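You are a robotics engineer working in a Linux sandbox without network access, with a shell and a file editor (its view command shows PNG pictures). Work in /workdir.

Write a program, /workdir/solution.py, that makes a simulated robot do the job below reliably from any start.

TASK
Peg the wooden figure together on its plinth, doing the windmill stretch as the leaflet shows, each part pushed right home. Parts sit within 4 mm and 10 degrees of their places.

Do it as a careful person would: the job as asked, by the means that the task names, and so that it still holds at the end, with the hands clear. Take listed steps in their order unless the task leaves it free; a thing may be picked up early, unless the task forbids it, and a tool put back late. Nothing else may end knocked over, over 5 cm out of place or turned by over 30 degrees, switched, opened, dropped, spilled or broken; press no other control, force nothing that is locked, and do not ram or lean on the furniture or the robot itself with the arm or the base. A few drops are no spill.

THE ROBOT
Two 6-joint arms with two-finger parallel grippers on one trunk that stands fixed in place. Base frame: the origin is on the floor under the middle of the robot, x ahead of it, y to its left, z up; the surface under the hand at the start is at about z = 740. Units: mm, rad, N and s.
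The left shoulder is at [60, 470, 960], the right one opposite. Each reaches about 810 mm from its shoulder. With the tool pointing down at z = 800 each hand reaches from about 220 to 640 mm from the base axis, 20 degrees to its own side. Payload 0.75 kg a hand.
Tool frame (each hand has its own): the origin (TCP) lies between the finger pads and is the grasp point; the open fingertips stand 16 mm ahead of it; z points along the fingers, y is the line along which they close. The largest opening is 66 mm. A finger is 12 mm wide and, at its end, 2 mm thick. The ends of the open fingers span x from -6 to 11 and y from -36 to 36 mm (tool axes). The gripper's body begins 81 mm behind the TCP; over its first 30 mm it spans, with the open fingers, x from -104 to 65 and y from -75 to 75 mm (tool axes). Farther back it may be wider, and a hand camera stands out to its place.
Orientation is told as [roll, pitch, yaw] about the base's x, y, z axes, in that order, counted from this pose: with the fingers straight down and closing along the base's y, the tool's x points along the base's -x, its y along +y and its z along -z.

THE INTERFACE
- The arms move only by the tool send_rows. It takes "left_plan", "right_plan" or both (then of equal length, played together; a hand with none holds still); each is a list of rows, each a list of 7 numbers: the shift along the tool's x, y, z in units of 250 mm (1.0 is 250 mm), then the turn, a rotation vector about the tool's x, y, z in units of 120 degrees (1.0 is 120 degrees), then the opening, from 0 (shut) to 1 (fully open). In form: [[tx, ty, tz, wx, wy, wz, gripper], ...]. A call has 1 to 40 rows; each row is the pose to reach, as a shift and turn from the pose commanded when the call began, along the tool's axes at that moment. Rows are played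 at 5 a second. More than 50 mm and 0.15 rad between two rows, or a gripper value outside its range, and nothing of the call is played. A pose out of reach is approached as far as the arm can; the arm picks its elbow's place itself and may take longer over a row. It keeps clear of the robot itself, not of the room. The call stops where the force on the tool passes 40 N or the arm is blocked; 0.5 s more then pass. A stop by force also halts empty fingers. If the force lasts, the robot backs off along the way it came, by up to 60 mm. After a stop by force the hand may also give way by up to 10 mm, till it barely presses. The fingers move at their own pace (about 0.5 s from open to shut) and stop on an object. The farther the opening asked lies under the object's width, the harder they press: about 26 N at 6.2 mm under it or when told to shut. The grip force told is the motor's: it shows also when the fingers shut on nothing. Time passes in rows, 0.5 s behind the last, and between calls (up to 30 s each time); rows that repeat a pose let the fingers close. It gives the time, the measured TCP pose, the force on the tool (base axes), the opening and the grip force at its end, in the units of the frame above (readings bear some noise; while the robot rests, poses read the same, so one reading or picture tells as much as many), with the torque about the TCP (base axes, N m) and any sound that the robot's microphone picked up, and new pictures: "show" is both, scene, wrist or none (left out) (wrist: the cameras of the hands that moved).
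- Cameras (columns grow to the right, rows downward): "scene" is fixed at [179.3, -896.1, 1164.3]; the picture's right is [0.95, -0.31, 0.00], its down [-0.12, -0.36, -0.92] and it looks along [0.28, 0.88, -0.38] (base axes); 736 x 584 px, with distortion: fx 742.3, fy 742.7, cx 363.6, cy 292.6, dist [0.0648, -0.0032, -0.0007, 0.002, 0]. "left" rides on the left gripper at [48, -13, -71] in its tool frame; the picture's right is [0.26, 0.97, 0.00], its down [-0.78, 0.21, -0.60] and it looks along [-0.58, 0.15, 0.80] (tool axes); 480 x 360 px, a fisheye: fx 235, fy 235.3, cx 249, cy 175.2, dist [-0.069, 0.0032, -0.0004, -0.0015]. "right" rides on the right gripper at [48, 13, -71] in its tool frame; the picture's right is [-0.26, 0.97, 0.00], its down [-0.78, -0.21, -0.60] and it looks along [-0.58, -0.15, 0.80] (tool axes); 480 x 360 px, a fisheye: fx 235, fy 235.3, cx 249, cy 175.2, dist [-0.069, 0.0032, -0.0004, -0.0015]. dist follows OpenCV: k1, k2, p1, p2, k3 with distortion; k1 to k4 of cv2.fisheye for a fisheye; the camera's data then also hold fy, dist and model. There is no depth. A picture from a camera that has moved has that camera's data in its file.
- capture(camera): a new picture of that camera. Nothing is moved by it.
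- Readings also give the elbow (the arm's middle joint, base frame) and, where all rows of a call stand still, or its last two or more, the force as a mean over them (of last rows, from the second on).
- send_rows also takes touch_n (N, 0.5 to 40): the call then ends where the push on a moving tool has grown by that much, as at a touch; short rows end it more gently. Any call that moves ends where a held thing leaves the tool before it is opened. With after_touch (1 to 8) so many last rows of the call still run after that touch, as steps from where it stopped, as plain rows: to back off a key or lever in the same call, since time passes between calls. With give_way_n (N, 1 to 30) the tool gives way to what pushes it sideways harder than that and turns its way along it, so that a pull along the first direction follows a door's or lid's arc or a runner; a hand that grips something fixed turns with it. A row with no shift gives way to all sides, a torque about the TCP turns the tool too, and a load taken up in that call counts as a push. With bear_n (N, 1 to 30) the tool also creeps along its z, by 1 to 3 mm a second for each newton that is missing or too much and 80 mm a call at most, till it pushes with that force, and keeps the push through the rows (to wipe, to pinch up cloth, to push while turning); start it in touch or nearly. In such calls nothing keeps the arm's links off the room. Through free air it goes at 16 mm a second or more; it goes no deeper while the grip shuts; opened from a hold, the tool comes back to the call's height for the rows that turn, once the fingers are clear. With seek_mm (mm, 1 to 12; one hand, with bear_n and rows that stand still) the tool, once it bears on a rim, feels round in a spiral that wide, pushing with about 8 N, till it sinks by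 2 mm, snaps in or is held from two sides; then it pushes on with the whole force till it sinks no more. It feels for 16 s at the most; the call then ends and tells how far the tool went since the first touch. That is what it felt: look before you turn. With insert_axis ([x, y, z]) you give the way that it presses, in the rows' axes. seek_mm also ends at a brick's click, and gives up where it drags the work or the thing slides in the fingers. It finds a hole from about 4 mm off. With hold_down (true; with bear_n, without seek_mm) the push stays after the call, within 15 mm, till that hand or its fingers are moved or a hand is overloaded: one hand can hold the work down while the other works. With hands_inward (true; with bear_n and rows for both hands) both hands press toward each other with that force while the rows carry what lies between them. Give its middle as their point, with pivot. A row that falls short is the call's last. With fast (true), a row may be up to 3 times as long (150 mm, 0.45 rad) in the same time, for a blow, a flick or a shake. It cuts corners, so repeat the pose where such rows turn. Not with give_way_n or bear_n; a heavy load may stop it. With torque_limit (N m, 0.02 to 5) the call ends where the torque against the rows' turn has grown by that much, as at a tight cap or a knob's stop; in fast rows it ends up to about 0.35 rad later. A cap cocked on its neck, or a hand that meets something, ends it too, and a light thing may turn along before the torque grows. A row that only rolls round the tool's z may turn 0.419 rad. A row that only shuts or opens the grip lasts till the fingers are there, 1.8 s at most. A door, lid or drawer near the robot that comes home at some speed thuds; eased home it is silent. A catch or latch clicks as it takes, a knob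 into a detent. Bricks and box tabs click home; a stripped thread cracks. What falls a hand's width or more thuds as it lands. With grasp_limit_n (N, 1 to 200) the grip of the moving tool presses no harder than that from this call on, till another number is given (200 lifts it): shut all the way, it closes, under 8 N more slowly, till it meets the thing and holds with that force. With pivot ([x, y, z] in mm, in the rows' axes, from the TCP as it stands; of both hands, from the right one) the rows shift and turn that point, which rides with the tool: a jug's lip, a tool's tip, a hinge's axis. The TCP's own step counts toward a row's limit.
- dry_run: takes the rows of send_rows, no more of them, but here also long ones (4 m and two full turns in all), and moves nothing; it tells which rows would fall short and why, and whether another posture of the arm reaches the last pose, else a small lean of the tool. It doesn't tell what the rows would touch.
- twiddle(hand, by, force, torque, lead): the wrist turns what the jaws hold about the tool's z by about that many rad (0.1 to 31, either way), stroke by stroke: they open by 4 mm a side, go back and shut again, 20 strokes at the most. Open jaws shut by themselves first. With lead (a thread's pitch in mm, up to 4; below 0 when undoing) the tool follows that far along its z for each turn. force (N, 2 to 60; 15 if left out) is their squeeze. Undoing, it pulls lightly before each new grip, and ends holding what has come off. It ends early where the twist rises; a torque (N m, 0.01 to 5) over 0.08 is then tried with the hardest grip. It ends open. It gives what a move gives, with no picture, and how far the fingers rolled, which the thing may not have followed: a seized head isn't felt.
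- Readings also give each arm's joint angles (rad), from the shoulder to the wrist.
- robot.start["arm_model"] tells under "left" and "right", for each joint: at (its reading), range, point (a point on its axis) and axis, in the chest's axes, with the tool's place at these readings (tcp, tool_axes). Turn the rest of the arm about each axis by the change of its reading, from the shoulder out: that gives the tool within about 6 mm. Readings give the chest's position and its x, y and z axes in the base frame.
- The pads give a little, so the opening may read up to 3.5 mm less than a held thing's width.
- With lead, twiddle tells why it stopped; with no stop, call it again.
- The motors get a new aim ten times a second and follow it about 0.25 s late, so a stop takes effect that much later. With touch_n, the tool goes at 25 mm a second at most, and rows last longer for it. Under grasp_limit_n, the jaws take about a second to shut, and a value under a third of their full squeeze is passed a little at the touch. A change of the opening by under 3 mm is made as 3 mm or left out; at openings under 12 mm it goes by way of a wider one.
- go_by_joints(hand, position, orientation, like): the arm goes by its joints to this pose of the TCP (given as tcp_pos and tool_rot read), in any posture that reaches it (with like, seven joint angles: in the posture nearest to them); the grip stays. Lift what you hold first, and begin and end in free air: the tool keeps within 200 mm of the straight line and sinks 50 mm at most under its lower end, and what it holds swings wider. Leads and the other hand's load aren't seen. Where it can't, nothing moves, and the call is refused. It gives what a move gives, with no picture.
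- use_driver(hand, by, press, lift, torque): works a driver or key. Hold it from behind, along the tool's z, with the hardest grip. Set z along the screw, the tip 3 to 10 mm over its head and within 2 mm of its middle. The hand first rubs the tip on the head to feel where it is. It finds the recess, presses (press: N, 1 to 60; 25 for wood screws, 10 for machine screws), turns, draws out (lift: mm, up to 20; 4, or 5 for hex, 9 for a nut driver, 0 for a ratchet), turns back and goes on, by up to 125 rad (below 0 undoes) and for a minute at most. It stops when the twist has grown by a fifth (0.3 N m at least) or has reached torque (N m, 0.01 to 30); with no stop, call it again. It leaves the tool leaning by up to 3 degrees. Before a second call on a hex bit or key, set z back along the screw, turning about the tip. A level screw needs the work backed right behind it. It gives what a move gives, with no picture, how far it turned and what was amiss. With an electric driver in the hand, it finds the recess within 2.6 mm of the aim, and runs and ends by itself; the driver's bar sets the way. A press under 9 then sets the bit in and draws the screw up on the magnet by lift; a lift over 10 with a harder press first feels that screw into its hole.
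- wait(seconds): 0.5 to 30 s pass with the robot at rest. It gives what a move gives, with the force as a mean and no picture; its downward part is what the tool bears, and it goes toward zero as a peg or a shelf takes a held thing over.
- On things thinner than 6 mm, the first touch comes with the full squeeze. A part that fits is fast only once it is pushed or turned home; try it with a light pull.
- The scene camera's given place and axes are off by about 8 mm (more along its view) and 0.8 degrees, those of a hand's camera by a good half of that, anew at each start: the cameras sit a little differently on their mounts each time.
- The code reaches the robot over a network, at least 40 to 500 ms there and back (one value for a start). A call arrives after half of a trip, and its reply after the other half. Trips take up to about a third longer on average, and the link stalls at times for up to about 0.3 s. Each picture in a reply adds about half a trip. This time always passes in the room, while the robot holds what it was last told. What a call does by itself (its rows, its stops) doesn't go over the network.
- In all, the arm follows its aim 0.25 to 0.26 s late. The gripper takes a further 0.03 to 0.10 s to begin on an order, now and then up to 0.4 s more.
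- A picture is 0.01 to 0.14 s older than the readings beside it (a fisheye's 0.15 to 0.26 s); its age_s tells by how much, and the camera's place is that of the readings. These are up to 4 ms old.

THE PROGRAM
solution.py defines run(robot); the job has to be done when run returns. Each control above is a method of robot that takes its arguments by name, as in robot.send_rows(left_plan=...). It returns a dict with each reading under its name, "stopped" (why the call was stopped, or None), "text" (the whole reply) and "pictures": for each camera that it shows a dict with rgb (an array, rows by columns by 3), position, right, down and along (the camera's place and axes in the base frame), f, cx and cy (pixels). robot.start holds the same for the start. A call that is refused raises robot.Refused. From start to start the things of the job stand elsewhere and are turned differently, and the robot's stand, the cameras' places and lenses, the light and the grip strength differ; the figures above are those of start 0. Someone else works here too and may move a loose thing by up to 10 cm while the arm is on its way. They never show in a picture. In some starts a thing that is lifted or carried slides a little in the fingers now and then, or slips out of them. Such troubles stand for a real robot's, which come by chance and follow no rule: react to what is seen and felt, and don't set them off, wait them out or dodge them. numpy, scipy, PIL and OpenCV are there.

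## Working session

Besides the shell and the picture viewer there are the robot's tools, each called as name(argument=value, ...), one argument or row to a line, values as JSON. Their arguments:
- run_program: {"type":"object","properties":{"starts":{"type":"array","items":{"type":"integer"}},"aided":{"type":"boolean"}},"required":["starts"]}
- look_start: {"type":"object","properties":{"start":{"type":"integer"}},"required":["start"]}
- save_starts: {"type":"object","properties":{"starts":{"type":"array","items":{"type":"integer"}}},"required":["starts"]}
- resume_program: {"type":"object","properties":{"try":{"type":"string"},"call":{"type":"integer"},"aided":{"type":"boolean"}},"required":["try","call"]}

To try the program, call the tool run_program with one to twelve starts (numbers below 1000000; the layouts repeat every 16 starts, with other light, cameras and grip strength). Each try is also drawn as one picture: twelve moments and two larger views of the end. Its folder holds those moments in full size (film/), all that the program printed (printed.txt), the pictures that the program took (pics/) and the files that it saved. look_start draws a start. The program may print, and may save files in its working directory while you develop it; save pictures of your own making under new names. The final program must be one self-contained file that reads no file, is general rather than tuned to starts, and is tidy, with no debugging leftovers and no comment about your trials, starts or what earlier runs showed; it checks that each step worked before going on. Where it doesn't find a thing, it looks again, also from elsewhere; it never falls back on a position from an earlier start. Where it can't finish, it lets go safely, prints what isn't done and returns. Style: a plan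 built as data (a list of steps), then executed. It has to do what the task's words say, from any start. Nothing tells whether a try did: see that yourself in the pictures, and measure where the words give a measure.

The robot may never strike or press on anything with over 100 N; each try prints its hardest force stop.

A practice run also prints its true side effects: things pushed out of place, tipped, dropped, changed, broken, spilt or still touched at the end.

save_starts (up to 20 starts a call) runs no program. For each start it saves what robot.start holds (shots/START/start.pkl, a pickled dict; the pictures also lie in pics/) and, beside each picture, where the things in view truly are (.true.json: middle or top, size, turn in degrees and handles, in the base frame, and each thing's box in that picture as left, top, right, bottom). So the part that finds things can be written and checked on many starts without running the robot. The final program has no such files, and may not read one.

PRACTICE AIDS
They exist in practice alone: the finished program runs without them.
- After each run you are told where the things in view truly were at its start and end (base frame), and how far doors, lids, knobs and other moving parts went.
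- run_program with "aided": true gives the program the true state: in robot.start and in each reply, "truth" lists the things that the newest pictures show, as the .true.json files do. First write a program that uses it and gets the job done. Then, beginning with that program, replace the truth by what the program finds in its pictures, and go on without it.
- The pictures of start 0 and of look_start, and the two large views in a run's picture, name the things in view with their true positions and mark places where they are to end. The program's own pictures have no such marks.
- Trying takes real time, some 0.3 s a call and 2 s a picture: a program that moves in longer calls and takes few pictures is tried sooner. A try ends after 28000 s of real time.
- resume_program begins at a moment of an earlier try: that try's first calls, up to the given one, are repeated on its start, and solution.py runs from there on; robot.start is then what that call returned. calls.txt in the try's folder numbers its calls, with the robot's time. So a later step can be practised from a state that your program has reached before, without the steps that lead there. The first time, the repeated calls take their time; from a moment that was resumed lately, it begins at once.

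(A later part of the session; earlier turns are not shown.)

```bash
cd /workdir && cat dev/belief.py dev/arm.py dev/world.py
```

```text
from kit import *

# ---------------------------------------------------------------- what is known, and how well


def doubt(mm, rad):
    return np.r_[np.broadcast_to(mm, 3), np.broadcast_to(rad, 3)].astype(float)


class Belief:
    """One joint Gaussian over the errors of the arms, the cameras and the things."""

    def __init__(self):
        self.covariance, self.members, self.before = np.zeros((0, 0)), [], None

    def enrol(self, member, deviations):
        start = len(self.covariance)
        self.covariance = np.pad(self.covariance, (0, len(deviations)))
        self.members.append(member)
        slots = slice(start, len(self.covariance))
        self.fade(slots, 0, deviations)
        return slots

    def fade(self, slots, share, deviations):
        """Keeps a share of what is known of these errors, and adds new ones."""
        self.covariance[slots] *= share
        self.covariance[:, slots] *= share
        self.covariance[slots, slots] += np.diag(np.square(deviations) + 1e-10)

    def link(self, view, thing):
        """How the errors nudge a thing against the camera of a view."""
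        return thing.jacobian() - lever(thing.pose[:3, 3] - view.pose[:3, 3]) @ view.camera.jacobian()

    def absorb(self, views, things, blockers, reach=24):
        """Fits everything to the edges that the views show of the things; gives the last traces."""
        prior, moved = np.linalg.inv(self.covariance), np.zeros(len(self.covariance))
        self.before = self.covariance, moved
        for view in views:
            view.pose = view.camera.pose
        pairs = [(view, thing, self.link(view, thing)) for view in views for thing in things if view.covers(thing)]
        traces, information = [], prior
        for round_number in range(8):
            traces = [Trace(view, thing, blockers, link @ self.covariance @ link.T, reach) for view, thing, link in pairs]
            for sharpness in (0.8, 0.5, 0.35, 0.25):
                information, gradient = prior.copy(), prior @ moved
                for trace, (_, _, link) in zip(traces, pairs):
                    weight, pull = trace.evidence(sharpness)
                    information += link.T @ weight @ link
                    gradient += link.T @ pull
                step = -np.linalg.solve(information, gradient)
                moved += step
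                for member in self.members:
                    member.correct(step[member.slots])
                for view in views:
                    view.pose = view.camera.pose
            widest = max([trace.reach for trace in traces], default=0)
            if widest <= 3 and round_number:
                break
            reach = max(3, int(widest * 0.62))
        covariance = np.linalg.inv(information)
        self.covariance = (covariance + covariance.T) / 2
        return traces

    def retract(self):
        """Takes back what was absorbed last."""
        self.covariance, moved = self.before
        for member in self.members:
            member.correct(-moved[member.slots])


class Thing:
    """A frame, with or without a shape, at an uncertain place on its carrier (the room if None)."""

    def __init__(self, belief, kind, place, deviations=None, carrier=None):
        self.belief, self.kind, self.shape = belief, kind, SHAPES.get(kind)
        self.place, self.carrier = place, carrier
        self.slots = None if deviations is None else belief.enrol(self, deviations)

    @property
    def pose(self):
        return self.place if self.carrier is None else self.carrier.pose @ self.place

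    def put(self, carrier, pose, deviations):
        """Forgets what was known: the thing is about at this pose, and rides on this carrier from now on."""
        self.carrier, self.place = carrier, inverse(carrier.pose) @ pose
        self.belief.fade(self.slots, 0, deviations)

    def loosen(self, deviations):
        self.belief.fade(self.slots, 1, deviations)

    def correct(self, step):
        self.place = nudged(self.place, step)

    def jacobian(self):
        outer, J = np.eye(4), np.zeros((6, len(self.belief.covariance)))
        if self.carrier is not None:
            outer = self.carrier.pose
            J = lever(outer[:3, :3] @ self.place[:3, 3]) @ self.carrier.jacobian()
        if self.slots is not None:
            J[:, self.slots] = np.kron(np.eye(2), outer[:3, :3])
        return J

    def hides(self, points, eye):
        back = inverse(self.pose)
        return self.shape.hides(carry(back, points), carry(back, eye))

    def distance(self, points):
        return self.shape.distance(carry(inverse(self.pose), points))

    @property
    def middle(self):
        return carry(self.pose, self.shape.centre)
from belief import *

# ---------------------------------------------------------------- the arms

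UPPER_ARM, UPPER_ARM_BEND, FOREARM, HAND_LENGTH = 305.85, 0.196, 300.0, 199.74
FULL_OPENING = 66.0
JOINT_SIGNS = {'left': np.array([-1, 1, 1, -1, 1, -1]), 'right': np.ones(6)}
# One posture family, kept off the straight elbow and the straight wrist.
JOINT_LOW, JOINT_HIGH = np.array([[-2.9, -1.3, 0.58, -2.85, 0.25, -2.9], [2.9, 1.15, 2.85, 2.85, 2.05, 2.9]])
# How far friction lets each joint trail its aim.
PLAY = np.array([0.002, 0.018, 0.008, 0.004, 0.003, 0.005])
# How hard each joint pushes, in N mm for each radian that it trails.
STIFFNESS = np.array([130, 250, 300, 38, 85, 10]) * 1000.0


def linkage(q):
    """Tool frame, elbow, wrist and joint axes for joint angles, counted from the shoulder."""
    q = np.moveaxis(np.asarray(q, float), -1, 0)
    waist = rot_z(q[0])
    elbow = (waist @ rot_y(q[1] + UPPER_ARM_BEND))[..., 2] * UPPER_ARM
    forearm = waist @ rot_y(q[1] + q[2]) @ rot_z(q[3])
    wrist = elbow + forearm[..., 2] * FOREARM
    R = forearm @ rot_y(q[4]) @ rot_z(q[5])
    axes = [waist[..., 2], waist[..., 1], waist[..., 1], forearm[..., 2], forearm[..., 1], R[..., 2]]
    return frame(wrist + R[..., 2] * HAND_LENGTH, R), elbow, wrist, axes


def linkage_angles(tool):
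    """The joint angles that give these tool frames, counted from the shoulder; NaN out of reach."""
    x, y, z = np.moveaxis(tool[..., :3, 3] - tool[..., :3, 2] * HAND_LENGTH, -1, 0)
    far = np.sqrt(x * x + y * y + z * z)
    with np.errstate(invalid='ignore'):
        rise = np.arccos((UPPER_ARM ** 2 + far ** 2 - FOREARM ** 2) / (2 * UPPER_ARM * far))
        bend = np.arccos((far ** 2 - UPPER_ARM ** 2 - FOREARM ** 2) / (2 * UPPER_ARM * FOREARM))
    waist, shoulder = np.arctan2(y, x), np.arctan2(np.hypot(x, y), z) - rise - UPPER_ARM_BEND
    elbow = bend + UPPER_ARM_BEND
    M = np.swapaxes(rot_z(waist) @ rot_y(shoulder + elbow), -1, -2) @ tool[..., :3, :3]
    return np.stack([waist, shoulder, elbow, np.arctan2(M[..., 1, 2], M[..., 0, 2]),
                     np.arccos(np.clip(M[..., 2, 2], -1, 1)), np.arctan2(M[..., 2, 1], -M[..., 2, 0])], -1)


def joint_slopes(q):
    """How each joint nudges the tool."""
    tool, elbow, wrist, axes = linkage(q)
    points = np.array([np.zeros(3), np.zeros(3), elbow, elbow, wrist, wrist])
    return np.c_[np.cross(axes, tool[:3, 3] - points), axes].T


def joint_margin(q):
    """How far the joints stay inside their range; negative outside it or out of reach."""
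    return np.nan_to_num(np.minimum(q - JOINT_LOW, JOINT_HIGH - q), nan=-9).min(-1)


def stride(a, b):
    """The way from one frame to another, in millimetres of shift and radians of turn."""
    step = gap(b, a)
    return np.linalg.norm(step[:3]), np.linalg.norm(step[3:])


def subdivided(path, mm, rad):
    """The joint path after its first point, in steps of at most this much shift and turn of the tool."""
    steps = []
    for a, b in zip(path[:-1], path[1:]):
        tools = linkage(np.linspace(a, b, 7))[0]
        shift, angle = 6 * np.max([stride(*pair) for pair in zip(tools[:-1], tools[1:])], 0)
        count = int(np.ceil(max(shift / mm, angle / rad, np.abs(b - a).max() / (1.5 * rad), 1e-6)))
        steps.extend(np.linspace(a, b, count + 1)[1:])
    return np.array(steps)


def balls_in(x, y, z, radius):
    """Balls that fill a box."""
    spans = [np.linspace(a + radius, b - radius, int(np.ceil((b - a - 2 * radius) / (1.3 * radius))) + 1)
             for a, b in (x, y, z)]
    centres = np.stack(np.meshgrid(*spans), -1).reshape(-1, 3)
    return np.c_[centres, np.full(len(centres), 1.15 * radius)]


def thinned(points, spacing):
    return points[np.unique(np.rint(points / spacing), axis=0, return_index=True)[1]]


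PALM = np.concatenate([balls_in((-24, 26), (-76, 76), (-100, -74), 13), balls_in((24, 64), (-24, 24), (-90, -68), 11),
                       balls_in((-104, 20), (-24, 24), (-137, -89), 24), balls_in((-32, 32), (-32, 32), (-225, -120), 32)])
FINGER = thinned(SHAPES['finger +'].points, 7)


def hand_balls(opening):
    finger = np.c_[FINGER + (0, opening / 2, 0), np.zeros(len(FINGER))]
    return np.concatenate([PALM, finger, finger * (1, -1, 1, 1)])


class Arm:
    """An arm with what is known of its errors: joint zeros, the shoulder's shift and lean, and a local rest."""

    LASTING = np.array([0.02, 0.02, 0.02, 0.045, 0.045, 0.045, 6, 6, 6, 0.008, 0.008])
    LOCAL = doubt(0.8, 0.002)

    def __init__(self, belief, hand, start):
        self.belief, self.hand = belief, hand
        self.side = 1 if hand == 'left' else -1
        self.shoulder = start['chest position'] + np.array(start['arm_model'][hand]['point'][1])
        self.errors, self.slack = np.zeros(17), np.zeros(6)
        self.slots = belief.enrol(self, np.r_[self.LASTING, self.LOCAL])
        self.fingers = [Thing(belief, kind, np.eye(4), carrier=self) for kind in ('finger +', 'finger -')]
        self.q, self.held, self.parked, self.opening_asked = None, None, None, FULL_OPENING
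        self.read(start)
        told = shifted(linkage(self.q)[0], self.shoulder)
        self.camera = Thing(belief, 'camera', inverse(told) @ told_pose(start['pictures'][hand]), doubt(3, 0.007), self)

    def read(self, reply):
        """Takes in the readings; the finer position reading makes up for the rounding of the joint angles."""
        q = np.delete(reply[self.hand + '_joint angles'], 2) * JOINT_SIGNS[self.hand]
        miss = reply[self.hand + '_tcp_pos'] - self.shoulder - linkage(q)[0][:3, 3]
        J = joint_slopes(q)[:3]
        q = q + J.T @ np.linalg.solve(J @ J.T + 150 ** 2 * np.eye(3), miss)
        if self.q is not None:
            shift, angle = stride(linkage(self.q)[0], linkage(q)[0])
            share = np.exp(-(shift + 200 * angle) / 150)
            self.errors[11:] *= share
            self.belief.fade(slice(self.slots.stop - 6, self.slots.stop), share,
                             self.LOCAL * np.sqrt(1.02 - share ** 2))
        self.q, self.opening = q, reply[self.hand + '_gripper_width']
        self.force = np.array(reply.get(self.hand + '_mean force', reply[self.hand + '_wrist_force']))
        for finger, side in zip(self.fingers, (1, -1)):
            finger.place = frame([0, side * self.opening / 2, 0])
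        self.correct(0)

    def correct(self, step):
        self.errors += step
        self.base = frame(self.shoulder + self.errors[6:9], turn([*self.errors[9:11], 0]))
        self.pose = self.pose_at(self.q)

    def jacobian(self):
        J = np.zeros((6, len(self.belief.covariance)))
        whole = lever(self.pose[:3, 3] - self.base[:3, 3])
        J[:, self.slots] = np.c_[joint_slopes(self.q + self.errors[:6]), whole[:, :5], np.eye(6)]
        return J

    def pose_at(self, q):
        return nudged(self.base @ linkage(q + self.errors[:6])[0], self.errors[11:])

    def joints_for(self, tool):
        return linkage_angles(inverse(self.base) @ nudged(tool, -self.errors[11:])) - self.errors[:6]

    def balls(self, q, opening):
        """Centres and radii of balls that cover the hand and the links, for each posture."""
        _, elbow, wrist, _ = linkage(q + self.errors[:6])
        t = np.linspace(0, 1, 8)[:, None]
        links = np.concatenate([wrist[:, None] * (1 - t) + elbow[:, None] * t, elbow[:, None] * t], 1)
        hand = hand_balls(opening)
        return (np.concatenate([carry(self.base, links), carry(self.pose_at(q), hand[:, :3])], 1),
                np.r_[np.full(16, 42.0), hand[:, 3]])

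    def aims(self, path):
        """The aims that lead the joints along a path in spite of their play, the present aim first."""
        at, aims = self.q, [self.q + self.slack]
        for q in path:
            moves = np.abs(q - at) > 0.0006
            self.slack = np.where(moves, PLAY * np.sign(q - at), self.slack)
            at = np.where(moves, q, at)
            aims.append(at + self.slack)
        return np.array(aims)

    def strain(self, force):
        """How far the joints' aims must lead for the tool to push with this force."""
        return joint_slopes(self.q)[:3].T @ force / STIFFNESS

    def rows(self, start, aims):
        steps = inverse(linkage(start)[0]) @ linkage(aims)[0]
        return [[*(step[:3, 3] / 250), *(turn_of(step) / np.radians(120)), self.opening_asked / FULL_OPENING]
                for step in steps]
from arm import *

# ---------------------------------------------------------------- the robot and what it sees


class Trouble(Exception):
    """A step did not work as planned."""


class World:
    """The robot, its cameras and the kit, kept up to date from every reply and picture."""

    def __init__(self, robot):
        self.robot, self.belief, self.rng = robot, Belief(), np.random.default_rng(0)
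        self.arms = {hand: Arm(self.belief, hand, robot.start) for hand in ('left', 'right')}
        self.cameras = {hand: arm.camera for hand, arm in self.arms.items()}
        self.cameras['scene'] = Thing(self.belief, 'camera', told_pose(robot.start['pictures']['scene']), doubt(8, 0.012))
        self.greens, self.things, self.traces, self.failed_grips = {}, [], [], []
        self.board = self.plinth = None

    def other(self, arm):
        return self.arms['left' if arm.hand == 'right' else 'right']

    def add(self, kind, carrier, pose, deviations):
        place = pose if carrier is None else inverse(carrier.pose) @ pose
        self.things.append(Thing(self.belief, kind, place, deviations, carrier))
        return self.things[-1]

    def loose(self, kind=None):
        """The parts that lie about, neither held nor built in."""
        return [thing for thing in self.things[2:] if thing.carrier is self.board and kind in (None, thing.kind)]

    def view(self, name, picture=None, masked=True):
        """A picture of that camera, with the robot taken out of it."""
        if picture is None:
            picture = self.robot.capture(camera=name)['pictures'][name]
        view = View(picture, self.cameras[name], self.greens.get(name))
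        for arm in self.arms.values():
            if arm.hand != name:
                centres, radii = arm.balls(arm.q[None], arm.opening)
                view.mask_balls(np.c_[centres[0], radii + 4][radii > 0])
            for finger in arm.fingers if masked else ():
                loft = finger.shape.lofts[0]
                for low, high in zip(loft.levels[:-1], loft.levels[1:]):
                    points = finger.shape.points[np.abs(finger.shape.points[:, 2] - (low + high) / 2) <= (high - low) / 2]
                    view.mask(carry(finger.pose, points), 2)
        return view

    def absorb(self, views, reach=24):
        self.traces = self.belief.absorb(views, self.things, self.things, reach)
        return views

    def look(self, *names):
        self.board.loosen(doubt([0.05, 0.05, 0], [0, 0, 1e-4]))
        views = self.absorb([self.view(name) for name in names])
        for thing in (self.board, self.plinth):
            share, count = self.seen(thing)
            if share < 0.3 and count > 50:
                self.reconsider(views, thing)
        return views

    def reconsider(self, views, thing):
        """Takes it that the thing was pushed aside, if the views then fit clearly better."""
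        matches = sum(trace.matches() for trace in self.traces)
        self.belief.retract()
        covariance = self.belief.covariance.copy()
        thing.loosen(doubt([8, 8, 0], [0, 0, 0.03]))
        self.absorb(views)
        if sum(trace.matches() for trace in self.traces) < 1.15 * matches + 15:
            self.belief.retract()
            self.belief.covariance = covariance
            self.absorb(views)

    def seen(self, thing):
        """The share of the thing's edges that the last look found, and how many were in sight."""
        traces = [trace for trace in self.traces if trace.thing is thing]
        count = sum(len(trace.points) for trace in traces)
        return sum(trace.matches() for trace in traces) / max(count, 1), count

    def find_fingers(self, arm):
        """Learns how the hand's camera sits on its mount from where it sees the fingers."""
        view = self.view(arm.hand, masked=False)
        self.belief.absorb([view], arm.fingers, arm.fingers)

    def send(self, arm, rows, **options):
        reply = self.robot.send_rows(**{arm.hand + '_plan': rows}, **options)
        for each in self.arms.values():
            each.read(reply)
        return reply

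    def play(self, arm, aims):
        """Sends the joint aims after the first, which is the present one; gives why the arm stopped early, if it did."""
        for first in range(0, len(aims) - 1, 40):
            stopped = self.send(arm, arm.rows(aims[first], aims[first + 1:first + 41]))['stopped']
            if stopped:
                arm.slack = np.zeros(6)
                return stopped
        return None

    def move(self, arm, path, pace=30, rest=1, corners=False):
        """Leads the arm along a joint path at this many millimetres a row."""
        aims = arm.aims(subdivided(np.array([arm.q, *np.repeat(path, 1 + corners, 0)]), pace, pace / 250))
        if self.play(arm, np.concatenate([aims[:1], subdivided(aims, 45, 0.135), np.repeat(aims[-1:], rest, 0)])):
            raise Trouble(f'the {arm.hand} arm was stopped on its way')

    def line(self, arm, goal):
        """The joint path that takes the tool straight to the goal."""
        step = gap(goal, arm.pose)
        count = int(max(np.linalg.norm(step[:3]) / 10, np.linalg.norm(step[3:]) / 0.05)) + 1
        path = arm.joints_for(np.array([nudged(arm.pose, step * (i + 1) / count) for i in range(count)]))
        if joint_margin(path).min() < -0.13 or np.abs(np.diff([arm.q, *path], axis=0)).max() > 0.7:
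            raise Trouble(f'the {arm.hand} arm cannot reach that far')
        return path

    def glide(self, arm, goal, pace=12):
        self.move(arm, self.line(arm, goal), pace)

    def set_fingers(self, arm, opening, **options):
        arm.opening_asked = float(np.clip(opening, 0, FULL_OPENING))
        return self.send(arm, arm.rows(arm.q, np.array([arm.q] * 2)), **options)
```

```bash
cd /workdir && cat dev/room.py dev/holds.py
```

```text
from world import *

# ---------------------------------------------------------------- keeping clear

ROOMY, CRUISE, STAND_FRONT = 22, 170, 190
SKINS = {kind: thinned(shape.points, 7) for kind, shape in SHAPES.items() if kind != 'board'}


def surroundings(world, points, slim):
    """Distance from the table, the leaflets behind the board, the things beside it and the robot's stand."""
    x, y, z = np.moveaxis(carry(inverse(world.board.pose), points), -1, 0)
    over_board = (np.abs(x - BOARD_MIDDLE[0]) < BOARD_HALF[0] + 3) & (np.abs(y - BOARD_MIDDLE[1]) < BOARD_HALF[1] + 3)
    ground = np.where(over_board, z, z + BOARD_THICKNESS)
    leaflets = 0.87 * (215 + 60 * slim + 0.55 * z - x)
    beside = np.maximum(y + 345 + 60 * slim, z - 45)
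    stand = np.maximum(points[..., 0] - STAND_FRONT, points[..., 2] - 840)
    return np.minimum(np.minimum(ground, leaflets), np.minimum(beside, stand))


def room_from(things, points, radii):
    """The least distance of each set of balls from these things."""
    room = np.full(points.shape[:-1], ROOMY + 5.0)
    for thing in things:
        local = carry(inverse(thing.pose), points)
        near = np.maximum(thing.shape.low - local, local - thing.shape.high).max(-1) - radii < ROOMY + 5
        if near.any():
            room[near] = np.minimum(room[near], thing.shape.distance(local[near]) - np.broadcast_to(radii, near.shape)[near])
    return room.min(-1)


def room_for(world, things, points, radii):
    return np.minimum((surroundings(world, points, radii == 0) - radii).min(-1), room_from(things, points, radii))


def standing(world, *but):
    """The things that no hand holds."""
    return [thing for thing in world.things if thing not in but and not isinstance(thing.carrier, Arm)]


def room_between(points, radii, others, other_radii):
    big, other_big = radii > 0, other_radii > 0
    others = np.concatenate([others[other_big], thinned(others[~other_big], 25)])
    other_radii = np.r_[other_radii[other_big], np.full(len(others) - other_big.sum(), 14)]
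    keep = big | (np.arange(len(radii)) % 4 == 0)
    far = cdist(points[:, keep].reshape(-1, 3), others) - other_radii
    return (far.min(1).reshape(len(points), -1) - radii[keep]).min(1)


def with_load(arm, q, opening, load):
    points, radii = arm.balls(q, opening)
    if load is not None:
        kind, grip = load
        points = np.concatenate([points, carry(arm.pose_at(q) @ grip, SKINS[kind])], 1)
        radii = np.r_[radii, np.zeros(len(SKINS[kind]))]
    return points, radii


def load_of(arm):
    return None if arm.held is None else (arm.held.kind, arm.held.place)


def room_of(world, arm, q):
    """The room that the arm and its load have in each posture, the other arm standing as it does."""
    other = world.other(arm)
    points, radii = with_load(arm, q, arm.opening, load_of(arm))
    others, other_radii = with_load(other, other.q[None], other.opening, load_of(other))
    return np.minimum(room_for(world, standing(world), points, radii), room_between(points, radii, others[0], other_radii) - 15)


# ---------------------------------------------------------------- routes

JOINT_REACH = np.array([600, 600, 450, 200, 230, 110])


def way_length(a, b):
    return np.linalg.norm((b - a) * JOINT_REACH, axis=-1)


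def route(world, arm, goal):
    """Corners of a clear joint path to the goal, high over the board if it can be, and tight only near its two ends."""
    start, rng = arm.q, world.rng
    at_start, at_goal = room_of(world, arm, np.array([start, goal]))

    def is_clear(a, b):
        q = np.linspace(a, b, int(way_length(a, b) / 14) + 2)
        needed = np.minimum(at_start + 0.15 * way_length(q, start), at_goal + 0.15 * way_length(q, goal)) - 3
        needed = np.minimum(needed, ROOMY)
        return all((room_of(world, arm, q[i::3]) >= needed[i::3]).all() for i in range(min(3, len(q))))

    def ways_out(q):
        tool = arm.pose_at(q)
        shifts = [np.array([0, 0, up]) - back * tool[:3, 2] for back in (0, 50, 110) for up in (0, 50, 110, 190)]
        return [way for way in arm.joints_for(shifted(tool, np.array(shifts[1:]))) if joint_margin(way) > -0.05]

    def lowness(q):
        return np.maximum(0, world.board.pose[2, 3] + CRUISE + 60 * bool(arm.held) - arm.pose_at(q)[..., 2, 3]) / 20

    nodes = [start, goal, *ways_out(start), *ways_out(goal)]
    checked = {}
    for extra in (0, 20, 40, 80, 120):
        centres = np.linspace(start, goal, 5)[rng.integers(5, size=extra * 2)] - (0, 0.35, 0, 0, 0, 0)
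        fresh = np.clip(centres + rng.normal(size=centres.shape) * (0.3, 0.35, 0.4, 0.4, 0.4, 0.4), JOINT_LOW, JOINT_HIGH)
        if extra:
            nodes.extend(fresh[room_of(world, arm, fresh) > ROOMY][:extra])
        points = np.array(nodes)
        low = (lowness(points)[:, None] + lowness(points) + 2 * lowness((points[:, None] + points) / 2)) / 4
        lengths = way_length(points[:, None], points) * (1 + low) + 60
        for _ in range(120):
            for pair, clear in checked.items():
                if not clear:
                    lengths[pair] = lengths[pair[::-1]] = np.inf
            far, before = dijkstra(lengths, indices=1, return_predecessors=True)
            if np.isinf(far[0]):
                break
            order = [0]
            while order[-1] != 1:
                order.append(before[order[-1]])
            for pair in zip(order[:-1], order[1:]):
                if pair not in checked:
                    checked[pair] = is_clear(*points[list(pair)])
                if not checked[pair]:
                    break
            else:
                return points[order[1:]]
    raise Trouble(f'there is no clear way for the {arm.hand} arm')


def travel(world, arm, goal):
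    world.move(arm, route(world, arm, goal), 26 if arm.held else 36, rest=2, corners=True)
from room import *

# ---------------------------------------------------------------- ways to hold the parts

UP = np.array([0, 0, 1.0])
DOWN = np.diag([-1.0, 1, -1])
PAD, TIP = np.array([2, 0, 5]), np.array([3.6, 0, 12])
BACK, RISE = 50, 32


class Hold:
    """Where the tool stands in a part's frame, how wide the part is there, and how ill it suits pegging."""

    def __init__(self, at, width, tilt, cost, heading=0, flip=False, pad=PAD):
        R = rot_z(np.radians(heading)) @ rot_y(-np.radians(tilt)) @ DOWN @ rot_z(np.pi * flip)
        self.tool, self.width, self.cost = frame(at - R @ pad, R), width, cost
        self.opening = min(FULL_OPENING, width + 18)
        self.tilt, self.flip, self.at = tilt, flip, at
        self.risk = 2 * flip + 4 * np.isinf(cost)


def holds_at(at, width, tilts, best, extra=0, heading=0):
    return [Hold(at, width, tilt, extra + abs(tilt - best) / 12 + 3 * flip, heading, flip)
            for tilt in tilts for flip in (False, True)]


def holds_by_peg(height, headings=(0,)):
    """Holds with the fingertips on the peg that a part has on top: good for carrying only."""
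    return [Hold((0, 0, height + 8.2), 8, tilt, np.inf, heading, pad=TIP) for tilt in (10, 30, 45, 60) for heading in headings]


def holds_of_trunk():
    """The trunk widens toward its weight, so the fingertips' leading corners go as far along it as they open."""
    return [Hold((33, 0, 50), 64.7, tilt, abs(tilt - 30) / 12 + 3 * flip, 0, flip, np.array([8.8 if flip else -1.6, 0, 16]))
            for tilt in (15, 25, 35, 45, 55) for flip in (False, True)]


HOLDS = {
    'shoe': holds_at((-2, 0, 16.5), 29, range(-45, 46, 15), 35) + holds_by_peg(24, range(0, 360, 20)),
    'shin': holds_at((0, 0, 46), 31, range(0, 121, 15), 45) + holds_by_peg(66),
    'thigh': holds_at((0, 0, 48), 40, range(0, 121, 15), 45) + holds_by_peg(70),
    'hip block': holds_at((0, 0, 19), 46, range(0, 51, 10), 30, heading=90) + holds_by_peg(34, range(0, 180, 20)),
    'pegged arm': holds_at((0, 0, 66), 22, range(45, 106, 15), 60) + holds_at((0, 0, 114), 26, range(15, 76, 15), 60, 3),
    'trunk': holds_of_trunk(),
    'wristband arm': holds_at((0, 0, 62), 22, range(45, 106, 15), 60),
    'head': holds_at((0, 0, 26), 42, range(0, 106, 15), 30),
}
RESTS = {kind: frame([0, 0, 7.45], rot_y(np.radians(28.85))) if kind == 'trunk' else np.eye(4) for kind in HOLDS}
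SPINS = {kind: frame(R=rot_z(np.arange(count) * 2 * np.pi / count))
         for kind in HOLDS for count in [36 if kind in ROUND else 2 if kind == 'hip block' else 1]}


def reach_costs(arm, tools, way):
    """The postures for coming, holding and lifting at each of these tool frames, and how awkward they are."""
    shifts = [np.zeros(3), -tools[..., :3, 2] * BACK, way * RISE]
    q = arm.joints_for(np.stack([shifted(tools, shift) for shift in shifts], -3))
    margin = joint_margin(q).min(-1)
    costs = 20 * np.maximum(0, 0.3 - margin) + 0.5 * np.abs(q[..., 0, 3]) + 0.2 * np.abs(q[..., 0, 5])
    return q, np.where((margin > 0) & (np.ptp(q, axis=-2).max(-1) < 0.8), costs, np.inf)


def stance(world, things, arm, tools, opening, way, least=2):
    """The cost and the index of the best of these tool frames for taking or leaving a part among the things."""
    q, costs = reach_costs(arm, tools, way)
    best = np.inf, None
    for i in np.argsort(costs):
        if costs[i] >= best[0]:
            break
        points, radii = arm.balls(np.concatenate([q[i], (q[i, :1] + q[i, 1:]) / 2]), opening)
        palm, fingers = radii > 0, points[:, radii == 0]
        room = room_for(world, things, points[:, palm], radii[palm]).min() - 3
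        if room > least and room_for(world, things, fingers, 0).min() > least:
            room = min(room, room_for(world, things, fingers + 7 * UP, 0).min() + 3)
            best = min(best, (costs[i] + 10 * (max(0, 15 - room) / 12) ** 2, i), key=lambda found: found[0])
    return best


def free_rests(world, things, kind):
    """Poses in which such a part can stand on the board among the things, and how hemmed in it is there."""
    rest = shifted(RESTS[kind], -carry(RESTS[kind], SHAPES[kind].centre) * (1, 1, 0))
    turns = np.radians([0] if kind in ROUND else np.arange(0, 360 / len(SPINS[kind]), 20))
    spots = np.stack(np.meshgrid(np.arange(-125, 180, 20), np.arange(-280, 281, 20), 0), -1).reshape(-1, 1, 3)
    places = (frame(spots, rot_z(turns)) @ rest).reshape(-1, 4, 4)
    foot = thinned(SKINS[kind][carry(rest, SKINS[kind])[:, 2] < 9], 8)
    low = carry(places, foot)[..., :2]
    inside = (BOARD_HALF - np.abs(low - BOARD_MIDDLE)).min((1, 2)) > 5
    poses = world.board.pose @ places[inside & (cdist(low.reshape(-1, 2), STUBS).reshape(len(low), -1).min(1) > 12)]
    room = room_from(things, carry(poses, thinned(SKINS[kind], 14) + 12 * UP), 0)
    room = np.minimum(room, room_from([thing for thing in things if thing is not world.board], carry(poses, foot), 0))
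    return poses[room > 8], np.maximum(0, 16 - room[room > 8]) / 3


class Leg:
    """One carry: this arm takes the part by this hold and leaves it at the rest, or on its seat if that is None."""

    def __init__(self, part, arm, hold, spin, rest):
        self.part, self.arm, self.hold, self.spin, self.rest = part, arm, hold, spin, rest


def plan_carry(world, part, seat, now, later=None, avoid=()):
    """The cost and the legs of the best way to bring the part to its seat.

    It is taken from among the things of now. With later, it is first put by, away from the points to avoid,
    to be fetched from among those things.
    """
    grips = [(arm, hold) for arm in world.arms.values() for hold in HOLDS[part.kind]]
    around = now if later is None else now + [thing for thing in later if thing not in now]
    rests, hemmed = free_rests(world, around, part.kind)
    poses = np.concatenate([[part.pose, seat], rests])
    ways = np.array([UP, seat[:3, 2]] + [UP] * len(rests))
    spins = SPINS[part.kind]
    costs = np.array([reach_costs(arm, poses[:, None] @ spins @ hold.tool, ways[:, None])[1].min(1) for arm, hold in grips])
    extras = np.zeros_like(costs) + [[hold.risk / 2] for _, hold in grips]
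    extras[:, 0] += [6 * world.failed_grips.count(grip) for grip in grips]
    extras[:, 1] += [hold.cost for _, hold in grips]
    extras[:, 2:] += 5 + hemmed + np.maximum(0, 150 - cdist(rests[:, :3, 3], np.reshape(avoid, (-1, 3)))).sum(1) / 3
    chosen = {}
    for _ in range(1500):
        total, path = cheapest(costs + extras, later is not None)
        if np.isinf(total):
            break
        unchecked = [edge for edge in path[:1] + path[::-1] if edge not in chosen]
        if not unchecked:
            return total, [Leg(part, *grips[grip], spins[chosen[grip, start]], None if end == 1 else poses[end])
                           for (grip, start), (_, end) in zip(path[::2], path[1::2])]
        for grip, at in unchecked:
            arm, hold = grips[grip]
            things = now if at == 0 else around if at > 1 else later or now
            costs[grip, at], chosen[grip, at] = stance(world, things, arm, poses[at] @ spins @ hold.tool, hold.opening, ways[at])
            if np.isinf(costs[grip, at]):
                break
    return np.inf, []


def cheapest(costs, by_a_rest):
    """The best path of (grip, pose) pairs from pose 0 to pose 1, through up to two of the other poses."""
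    taken, history, best = costs[:, 0], [], (np.inf, [])
    for legs in range(1, 4 if costs.shape[1] > 2 else 2):
        if legs > 1:
            left = taken[:, None] + costs[:, 2:]
            again = left.min(0) + costs[:, 2:]
            history.append((left, again))
            taken = again.min(1)
        grip = np.argmin(taken + costs[:, 1])
        total, path = taken[grip] + costs[grip, 1], [(grip, 1)]
        for left, again in reversed(history):
            rest = np.argmin(again[grip])
            path = [(np.argmin(left[:, rest]), rest + 2), (grip, rest + 2)] + path
            grip = path[0][0]
        if total < best[0] and (legs > 1 or not by_a_rest):
            best = total, [(grip, 0)] + path
    return best
```

```bash
cd /workdir && cat dev/handle.py dev/job.py dev/harness.py
```

```text
from find import *

# ---------------------------------------------------------------- taking, setting down and pegging


def watch(world, part, *cameras):
    """Looks at the part; if it is not where it was believed to be, seeks it close by, and else gives it up."""
    views = world.look(*cameras)
    share, count = world.seen(part)
    if share < 0.4 and count > 10:
        pose, found = refit(world, views, part)
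        if found > max(0.33, share + 0.1):
            world.belief.retract()
            part.put(part.carrier, pose, doubt(2, 0.04))
            world.absorb(views)
        elif share < 0.25:
            if part.carrier is world.board:
                world.things.remove(part)
            raise Trouble(f'the {part.kind} is not where it should be')


def steer(world, arm, part, goal, within, tries):
    """Glides to the tool frame that goal() gives, looking and correcting till it is this near."""
    for _ in range(tries):
        middle = part.middle
        world.glide(arm, goal(), 8)
        watch(world, part, arm.hand)
        if np.linalg.norm(part.middle - middle) > 6:
            raise Trouble(f'the {part.kind} gave way to the hand')
        shift, angle = stride(arm.pose, goal())
        if shift + 30 * angle < within:
            break


def lift(world, arm, height):
    """Raises the tool straight up; the soft shoulder is led on till it has taken the load off its stub."""
    start = arm.pose
    goal = arm.joints_for(shifted(start, 8 * UP))
    aims = arm.aims(np.linspace(arm.q, goal, 4)[1:])
    for _ in range(5):
        if world.play(arm, np.concatenate([aims, aims[-1:], aims[-1:]])):
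            raise Trouble(f'the {arm.hand} arm was stopped as it lifted')
        if (arm.pose - start)[2, 3] > 5.5:
            break
        aims = np.array([aims[-1], aims[-1] - (0, 0.012, 0, 0, 0, 0)])
    arm.slack = aims[-1] - arm.q
    world.glide(arm, shifted(start, height * UP), 6)


def take(world, leg):
    arm, hold, part = leg.arm, leg.hold, leg.part

    def tool(back):
        return part.pose @ leg.spin @ hold.tool @ frame([0, 0, -back])

    park(world, world.other(arm))
    arm.opening_asked = hold.opening
    planned = tool(BACK)
    travel(world, arm, arm.joints_for(planned))
    part.loosen(doubt([1.5, 1.5, 0.3], [0.01, 0.01, 0.04]))
    watch(world, part, arm.hand)
    shift, angle = stride(planned, tool(BACK))
    if shift + 50 * angle > 15:
        raise Trouble(f'the {part.kind} lies otherwise than it seemed')
    steer(world, arm, part, lambda: tool(22), 3.5, 3)
    steer(world, arm, part, lambda: tool(0), 1.8, 4)
    world.set_fingers(arm, 0)
    world.set_fingers(arm, 0)
    if not (-1.6 if part.kind == 'trunk' else -5) < arm.opening - hold.width < 4:
        raise Trouble(f'the fingers missed the {part.kind}')
    part.put(arm, part.pose, doubt(2, 0.04))
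    arm.held = part
    watch(world, part, arm.hand)
    lift(world, arm, RISE)
    part.loosen(doubt(1.5, 0.04))
    watch(world, part, arm.hand)


def bring_over(world, arm, goal, way):
    """Carries the held part over the pose that goal() gives; gives the tool frame for each height above it."""
    part, spins = arm.held, SPINS[arm.held.kind]
    _, best = stance(world, standing(world), arm, goal() @ spins @ inverse(part.place), arm.opening + 12, way, -1.5)
    if best is None:
        raise Trouble(f'the {part.kind} lies badly in the hand')

    def tool(above):
        return shifted(goal(), way * above) @ spins[best] @ inverse(part.place)

    travel(world, arm, arm.joints_for(tool(RISE + 6)))
    part.loosen(doubt(2, 0.05))
    watch(world, part, arm.hand, 'scene')
    return tool


def line_up(world, arm, tool, way, height, within):
    """Brings the held part to this height over its goal, and no farther than within off its line."""
    part = arm.held
    for drop in (8, 2, 1, 0.5, 0, 0, 0):
        world.glide(arm, tool(height + drop), 6)
        part.loosen(doubt(0.4, 0.008))
        watch(world, part, *[arm.hand, 'scene'][:1 + (drop < 8 and part.kind in ('hip block', 'trunk'))])
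        miss = gap(tool(height), arm.pose)
        if drop < 8 and np.linalg.norm(np.cross(miss[:3], way)) + 30 * np.linalg.norm(miss[3:]) < within:
            break


def press(world, arm, goal, way, forces):
    """Leads the tool straight to the goal, pushes along the way with each force till it is there, and eases off."""
    free = arm.force
    aims = arm.aims(subdivided(np.array([arm.q, *world.line(arm, goal)]), 2.5, 0.02))
    lead = aims[-1]
    for force in [*forces[1:], None]:
        if world.play(arm, np.concatenate([aims, subdivided(np.array([aims[-1], lead]), 4, 0.02), [lead] * 3])):
            raise Trouble(f'the {arm.hand} arm was stopped as it pushed')
        felt = free - arm.force
        aims = lead[None]
        if force is None or (felt @ way > forces[0] and (goal - arm.pose)[:3, 3] @ way < 1):
            break
        lead = lead + 0.8 * arm.strain(max(force, felt @ way) * way - felt)
    eased = arm.q + arm.slack
    world.play(arm, np.concatenate([aims, subdivided(np.array([lead, eased]), 8, 0.04), [eased]]))


def let_go(world, arm, carrier, pose, deviations):
    """Opens the hand and draws it back; the part is left about at this pose."""
    part = arm.held
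    world.set_fingers(arm, arm.opening + 16)
    part.put(carrier, pose, deviations)
    arm.held = None
    world.glide(arm, arm.pose @ frame([0, 0, -BACK]))
    return part


def set_down(world, arm, pose):
    place = inverse(world.board.pose) @ pose
    tool = bring_over(world, arm, lambda: world.board.pose @ place, UP)
    line_up(world, arm, tool, UP, 5, 2.5)
    press(world, arm, tool(-0.5), -UP, [1, 2])
    lying = inverse(world.board.pose) @ arm.held.pose
    spins = SPINS[arm.held.kind]
    lying = frame([*lying[:2, 3], place[2, 3]], min((place @ spins)[:, :3, :3], key=lambda R: np.abs(R - lying[:3, :3]).sum()))
    part = let_go(world, arm, world.board, world.board.pose @ lying, STANDING if place[2, 2] > 0.99 else doubt(2, 0.04))
    watch(world, part, arm.hand)


def off_seat(part, seat):
    """How far the part stands proud of its seat, how far aside, and by how many radians it leans."""
    place = inverse(seat) @ part.pose
    return place[2, 3], np.linalg.norm(place[:2, 3]), np.linalg.norm(place[:2, 2])


def peg_on(world, arm, place):
    """Pegs the held part at this place on the plinth, and sees that it is home."""
    def seat():
        return world.plinth.pose @ place

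    part, way = arm.held, seat()[:3, 2]
    tool = bring_over(world, arm, seat, way)
    for tries_left in (2, 1, 0):
        line_up(world, arm, tool, way, PEG_LENGTH + 3, 1)
        press(world, arm, tool(0), -way, [7, 9, 12, 14] if way[2] > 0.5 else [3, 4, 5, 6])
        part.loosen(doubt(2, 0.05))
        world.plinth.loosen(doubt([0.7, 0.7, 0], [0, 0, 0.005]))
        watch(world, part, arm.hand, 'scene')
        proud, aside, lean = off_seat(part, seat())
        if proud < 2.5 and aside < 4:
            break
        world.glide(arm, shifted(arm.pose, way * (PEG_LENGTH + 10 - proud)), 4)
        if not tries_left:
            raise Trouble(f'the {part.kind} does not go on')
    let_go(world, arm, world.plinth, seat(), doubt(2, 0.03))
    watch(world, part, arm.hand, 'scene')
    proud, aside, lean = off_seat(part, seat())
    if proud > 1.8 or aside > 3 or lean > 0.07:
        part.put(world.board, part.pose, doubt(2, 0.04))
        raise Trouble(f'the {part.kind} is not home')
    part.put(world.plinth, seat(), doubt(0.3, 0.004))
from handle import *

# ---------------------------------------------------------------- the job


class Step:
    """Peg a part of this kind at this place on the plinth."""

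    def __init__(self, name, kind, place):
        self.name, self.kind, self.place = name, kind, place


STEPS = [
    Step('left shoe', 'shoe', frame([55, 33, 18])),
    Step('right shoe', 'shoe', frame([55, -33, 18])),
    Step('left shin', 'shin', frame([55, 33, 42])),
    Step('right shin', 'shin', frame([55, -33, 42])),
    Step('left thigh', 'thigh', frame([55, 33, 108])),
    Step('right thigh', 'thigh', frame([55, -33, 108])),
    Step('hip block', 'hip block', frame([55, 0, 178])),
    Step('pegged arm', 'pegged arm', frame([-45, 0, 18])),
    Step('trunk', 'trunk', frame([-45, 0, 152])),
    Step('wristband arm', 'wristband arm', frame([-45, 0, 258])),
    Step('head', 'head', frame([-73.2, 0, 209], rot_y(-np.pi / 2))),
]


class Job:
    """Works through the steps, one carry at a time, from what the world looks like after each."""

    def __init__(self, world):
        self.world, self.built, self.foreseen = world, {}, set()

    def last_step(self, part):
        return [step for step in STEPS if step.kind == part.kind][-1]

    def things_at(self, step, part):
        """What will stand about when this step comes, the part aside."""
        world, earlier = self.world, [each for each in STEPS[:STEPS.index(step)] if each not in self.built]
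        used = [thing for thing in world.loose() if thing.kind != step.kind and thing.kind in [each.kind for each in earlier]]
        return standing(world, part, *used) + [Thing(world.belief, each.kind, world.plinth.pose @ each.place) for each in earlier]

    def put_by(self, part, avoid=()):
        """The cost and legs of setting the part down now where it can be fetched at its turn."""
        world, step = self.world, self.last_step(part)
        return plan_carry(world, part, world.plinth.pose @ step.place, standing(world, part), self.things_at(step, part), avoid)

    def early_leg(self, step):
        """A carry that fetches a later part out of a corner that the growing figure would shut off, if there is one."""
        world = self.world
        for part in world.loose():
            last = self.last_step(part)
            if last is not step and part not in self.foreseen:
                self.foreseen.add(part)
                cost, _ = plan_carry(world, part, world.plinth.pose @ last.place, self.things_at(last, part))
                if cost > 25:
                    cost_now, legs = self.put_by(part)
                    if cost_now < cost - 3:
                        return legs[0]
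        return None

    def next_leg(self, step):
        """The next carry toward this step: of its own part, or of one that is in the way."""
        world, seat = self.world, self.world.plinth.pose @ step.place
        parts = world.loose(step.kind)
        if not parts:
            raise Trouble(f'no {step.kind} is to be seen')
        _, legs = min([plan_carry(world, part, seat, standing(world, part)) for part in parts], key=lambda plan: plan[0])
        if legs:
            return legs[0]
        for part in parts:
            for other in sorted(world.loose(), key=lambda thing: np.linalg.norm(thing.middle - part.middle))[1:6]:
                _, legs = plan_carry(world, part, seat, standing(world, part, other))
                avoid = [other.middle, part.middle] + [leg.rest[:3, 3] for leg in legs[:-1]]
                for leg in self.put_by(other, avoid)[1] if legs else ():
                    return leg
        raise Trouble(f'there is no way to carry the {step.kind}')

    def check_stock(self):
        """Sees whether the loose parts still stand where they stood, and finds those that do not."""
        world = self.world
        for part in world.loose():
            part.loosen(doubt([0.3, 0.3, 0], [0, 0, 0.01]))
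        views = world.look('scene')
        gone = [part for part in world.loose() if world.seen(part)[0] < 0.15 and world.seen(part)[1] > 25]
        for part in gone:
            world.things.remove(part)
        if missing(world):
            take_stock(world, views)

    def advance(self, step):
        world = self.world
        self.check_stock()
        leg = self.early_leg(step) or self.next_leg(step)
        world.failed_grips.append((leg.arm, leg.hold))
        take(world, leg)
        if leg.rest is None:
            peg_on(world, leg.arm, step.place)
            self.built[step] = leg.part
        else:
            set_down(world, leg.arm, leg.rest)
        world.failed_grips.pop()

    def recover(self):
        """Empties the hands and takes them aside."""
        world = self.world
        for arm in world.arms.values():
            part = arm.held
            if part is not None and arm.opening < 3:
                world.things.remove(part)
                arm.held = None
            elif part is not None:
                rests, hemmed = free_rests(world, standing(world), part.kind)
                tools = rests[:, None] @ SPINS[part.kind] @ inverse(part.place)
                for i in np.argsort(reach_costs(arm, tools, UP)[1].min(1) + hemmed)[:200]:
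                    if stance(world, standing(world), arm, tools[i], arm.opening + 16, UP)[0] < 8:
                        set_down(world, arm, rests[i])
                        break
            if arm.held is None:
                if arm.opening_asked == 0:
                    world.set_fingers(arm, arm.opening + 24)
                if min(room_of(world, arm, arm.q[None])[0], arm.pose[2, 3] - BOARD_TOP - 100) < 15:
                    world.glide(arm, arm.pose @ frame([0, 0, -BACK]))
                    world.look(arm.hand, 'scene')
                park(world, arm)

    def work(self):
        troubles = 0
        for step in STEPS:
            while step not in self.built:
                try:
                    self.advance(step)
                except Trouble as trouble:
                    troubles += 1
                    print(f'{step.name}: {trouble}')
                    if troubles > 4:
                        raise
                    self.recover()


def run(robot):
    world = World(robot)
    job = Job(world)
    survey(world)
    job.work()
    for arm in world.arms.values():
        park(world, arm)
"""Development only: runs the built program with logging."""
import pickle, time, os, traceback, numpy as np, cv2
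import built as B
from built import *
KIND={'toy shoe':'shoe','figure shin':'shin','figure thigh':'thigh','hip block':'hip block','pegged arm':'pegged arm','figure trunk':'trunk','wristband arm':'wristband arm','figure head':'head','weighted plinth':'plinth'}
np.set_printoptions(precision=1,suppress=True,linewidth=200)
class Tap:
    def __init__(s,robot):
        s._r=robot; s.start=robot.start; s.Refused=robot.Refused; s.log=[('start',{},robot.start)]; s.last=robot.start; s.f=open('notes.txt','w'); s.goal=None; s.truth=robot.start.get('truth',[]); s.time=0; s.views=[]; s.world=None
    def __getattr__(s,name):
        def call(**k):
            r=getattr(s._r,name)(**k); s.log.append((name,k,r)); s.last=r; s.time=r.get('time',s.time)
            if r.get('truth'): s.truth=r['truth']
            if r.get('stopped'): s.say('   STOP',r['stopped'])
            if name=='send_rows':
                x=[l for l in r['text'].split('\n') if l and not l.startswith(('left','right','chest','time','stop'))]
                if x: s.say('   TEXT',x)
            return r
        return call
    def say(s,*a): print('[%d]'%(len(s.log)-1),*a,file=s.f,flush=True)
    def save(s):
        for _,_,r in s.log:
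            for p in r.get('pictures',{}).values():
                p['rgb']=None
        pickle.dump(s.views,open('views.pkl','wb'))
        pickle.dump(s.log,open('log.pkl','wb'))
def truth_pose(t):
    k=KIND[t['name']]; R=rot_z(np.radians(t['yaw']+90))
    p=np.array(t['centre'])-R@(SHAPES[k].centre if k!='trunk' else [38,0,0]); p[2]=t['foot_top_z'][0]
    return frame(p,R)
def overlay(view,traces,s=2):
    im=cv2.resize(view.rgb,None,fx=s,fy=s,interpolation=cv2.INTER_CUBIC)
    edge=cv2.resize(view.clear,None,fx=s,fy=s,interpolation=cv2.INTER_NEAREST); im[cv2.morphologyEx(edge,cv2.MORPH_GRADIENT,np.ones((2,2)))>0]=(0,160,160)
    for t in traces:
        if t.view is not view or not len(t.points): continue
        ok=(np.abs(t.misses())<t.leeway)&(t.worth>.2)
        for u,g in zip(np.rint((view.project(carry(t.thing.pose,t.points))+.5)*s-.5).astype(int),ok):
            cv2.rectangle(im,(int(u[0]),int(u[1])),(int(u[0])+1,int(u[1])+1),(0,255,0) if g else (255,0,255),-1)
    return im
def rel(pose,seat):
    T=inverse(seat)@pose
    return np.r_[T[:3,3],np.degrees([T[0,2],T[1,2],np.arctan2(T[1,0],T[0,0])])]
def true_of(tap,part):
    c=[t for t in tap.truth if KIND.get(t['name'])==part.kind]
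    if not c: return ''
    t=min(c,key=lambda t:np.linalg.norm(t['centre']-part.middle)); return 'true %s yaw%d tilt%d foot%d'%(np.array(t['centre']).astype(int),t['yaw']+90,t['tilt'],t['foot_top_z'][0])
def wrap(owner,name,before=None,after=None):
    old=getattr(owner,name)
    def new(*a,**k):
        if before: before(*a,**k)
        r=old(*a,**k)
        if after: after(r,*a,**k)
        return r
    setattr(owner,name,new)
def instrument(tap):
    os.makedirs('ov',exist_ok=True); S=dict(part=None,goal=None,press=False)
    def state(): 
        p=S['part']
        if p is None: return ''
        s='%s mid%s'%(p.kind,p.middle)
        if S['goal']: s+=' rel%s'%rel(p.pose,S['goal']())
        elif not isinstance(p.carrier,Arm): s+=' tilt%.1f'%np.degrees(np.arccos(min(1,p.pose[2,2])))
        if isinstance(p.carrier,Arm): s+=' grip%s'%(gap(p.place,S['grip'])*[1,1,1,57,57,57])
        return s
    def absorbed(tr,self,views,*a,**k):
        if self is not tap.world.belief: return
        for i,v in enumerate(views):
            if tap.world: tap.views.append(dict(call=len(tap.log)-1,camera=[n for n,c in tap.world.cameras.items() if c is v.camera][0],picture={k:(x if k!='rgb' else cv2.imencode('.png',v.rgb)[1].tobytes()) for k,x in v.picture.items()},pose=v.pose,clear=np.packbits(v.clear),green=v.green,things=[(t.kind,t.pose) for t in tap.world.things]))
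            cv2.imwrite('ov/%03d_%d.jpg'%(len(tap.log)-1,i),overlay(v,tr,2 if v.fisheye else 1)[...,::-1],[cv2.IMWRITE_JPEG_QUALITY,85])
        m=' '.join('%d/%d'%(t.matches(),len(t.points)) for t in tr if t.thing is S['part'])
        bad=' '.join('%s:%d/%d'%(t.thing.kind[:6],t.matches(),len(t.points)) for t in tr if t.thing is not S['part'] and len(t.points)>30 and t.matches()<.3*len(t.points))
        tap.say('   look',m,state(),true_of(tap,S['part']) if S['part'] else '','BAD '+bad if bad else '')
    wrap(Belief,'absorb',after=absorbed)
    wrap(View,'__init__',after=lambda r,v,p,*a:setattr(v,'picture',p))
    wrap(World,'__init__',after=lambda r,w,*a:setattr(tap,'world',w))
    def taking(w,leg,*a):
        part=leg.part
        S.update(part=part,goal=None,grip=inverse(leg.spin@leg.hold.tool))
        tap.say('== take',part.kind,leg.arm.hand,'tilt',leg.hold.tilt,'flip'*leg.hold.flip,'at',leg.hold.at,'t=%d'%tap.time,'->','seat' if leg.rest is None else leg.rest[:3,3])
    wrap(B,'take',taking,lambda r,w,leg,*a:tap.say('   holds',leg.arm.opening,'grip',[x[2][leg.arm.hand+'_grip_force'] for x in tap.log[-3:] if x[0]=='send_rows']))
    wrap(B,'bring_over',lambda w,arm,goal,*a:(S.update(goal=goal),tap.say(' - bring')))
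    wrap(B,'press',lambda w,arm,*a,**k:S.update(press=True,free=arm.force),lambda *a,**k:S.update(press=False))
    wrap(B,'let_go',lambda *a:tap.say(' - let go'),lambda r,w,*a:tap.say('   plinth',rel(w.plinth.pose,w.board.pose),true_of(tap,w.plinth)))
    wrap(World,'play',after=lambda r,w,arm,*a:S['press'] and tap.say('   press',arm.force-S['free'],'open',arm.opening,state()))
    wrap(B,'find_part',after=lambda r,w,views,kind,*a:tap.say('   find',kind,'%.2f'%r[0],len(views),'views',carry(r[1],SHAPES[kind].centre),'tilt %.0f'%np.degrees(np.arccos(min(1,r[1][2,2]))),true_of(tap,Thing(None,kind,r[1]))))
    wrap(World,'reconsider',lambda w,v,t:S.update(was=t.pose),lambda r,w,v,t:tap.say('   RECONSIDER',t.kind,gap(t.pose,S['was'])[[0,1,5]]*[1,1,57],'%.2f %d'%w.seen(t)))
    wrap(B,'refit',after=lambda r,*a:tap.say('   REFIT %.2f'%r[1]))
    wrap(Trouble,'__init__',lambda e,m:tap.say('TROUBLE',m))
    wrap(Job,'check_stock',lambda *a:S.update(part=None,goal=None))
    wrap(B,'plan_carry',lambda *a:S.update(t=time.process_time()),lambda r,w,part,*a:(r[0]>25 or time.process_time()-S['t']>5) and tap.say('   plan',part.kind,'%.0f'%r[0],len(r[1]),'legs','%.0fs'%(time.process_time()-S['t'])))
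    return S
def named():
    N={('shape',k):v for k,v in SHAPES.items()}
    N.update({('step',i):s for i,s in enumerate(STEPS)})
    return N
def checkpoint(tap,job):
    N={id(v):k for k,v in named().items()}; N[id(tap)]=('tap',)
    job.world.traces=[]
    with open('ck_%03d.pkl'%(len(tap.log)-1+tap.first),'wb') as f:
        p=pickle.Pickler(f); p.persistent_id=lambda o:N.get(id(o)); p.dump(job)
def restore(tap,path):
    N=named(); N['tap',]=tap
    u=pickle.Unpickler(open(path,'rb')); u.persistent_load=lambda k:N[k]; job=u.load(); tap.world=job.world
    return job
def run_logged(robot):
    tap=Tap(robot); instrument(tap); tap.first=0
    wrap(Job,'advance',lambda job,*a:checkpoint(tap,job))
    try:
        if robot.start.get('time',1)>0 and os.path.exists('/workdir/dev/resume.txt'):
            path=open('/workdir/dev/resume.txt').read().strip(); n=int(path[-7:-4]); tap.log+=[('skip',{},{})]*n
            job=restore(tap,path); hook='/workdir/dev/hook.py'
            if os.path.exists(hook): exec(open(hook).read(),dict(vars(B),**dict(B=B,os=os,job=job,world=job.world,tap=tap)))
            else: job.work()
        elif os.path.exists('/workdir/dev/hook.py'):
            world=World(tap); job=Job(world); survey(world); exec(open('/workdir/dev/hook.py').read(),dict(vars(B),**dict(B=B,os=os,job=job,world=world,tap=tap)))
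        else: B.run(tap)
    except Exception: tap.say(traceback.format_exc()); print('FAILED')
    finally: tap.save()
```

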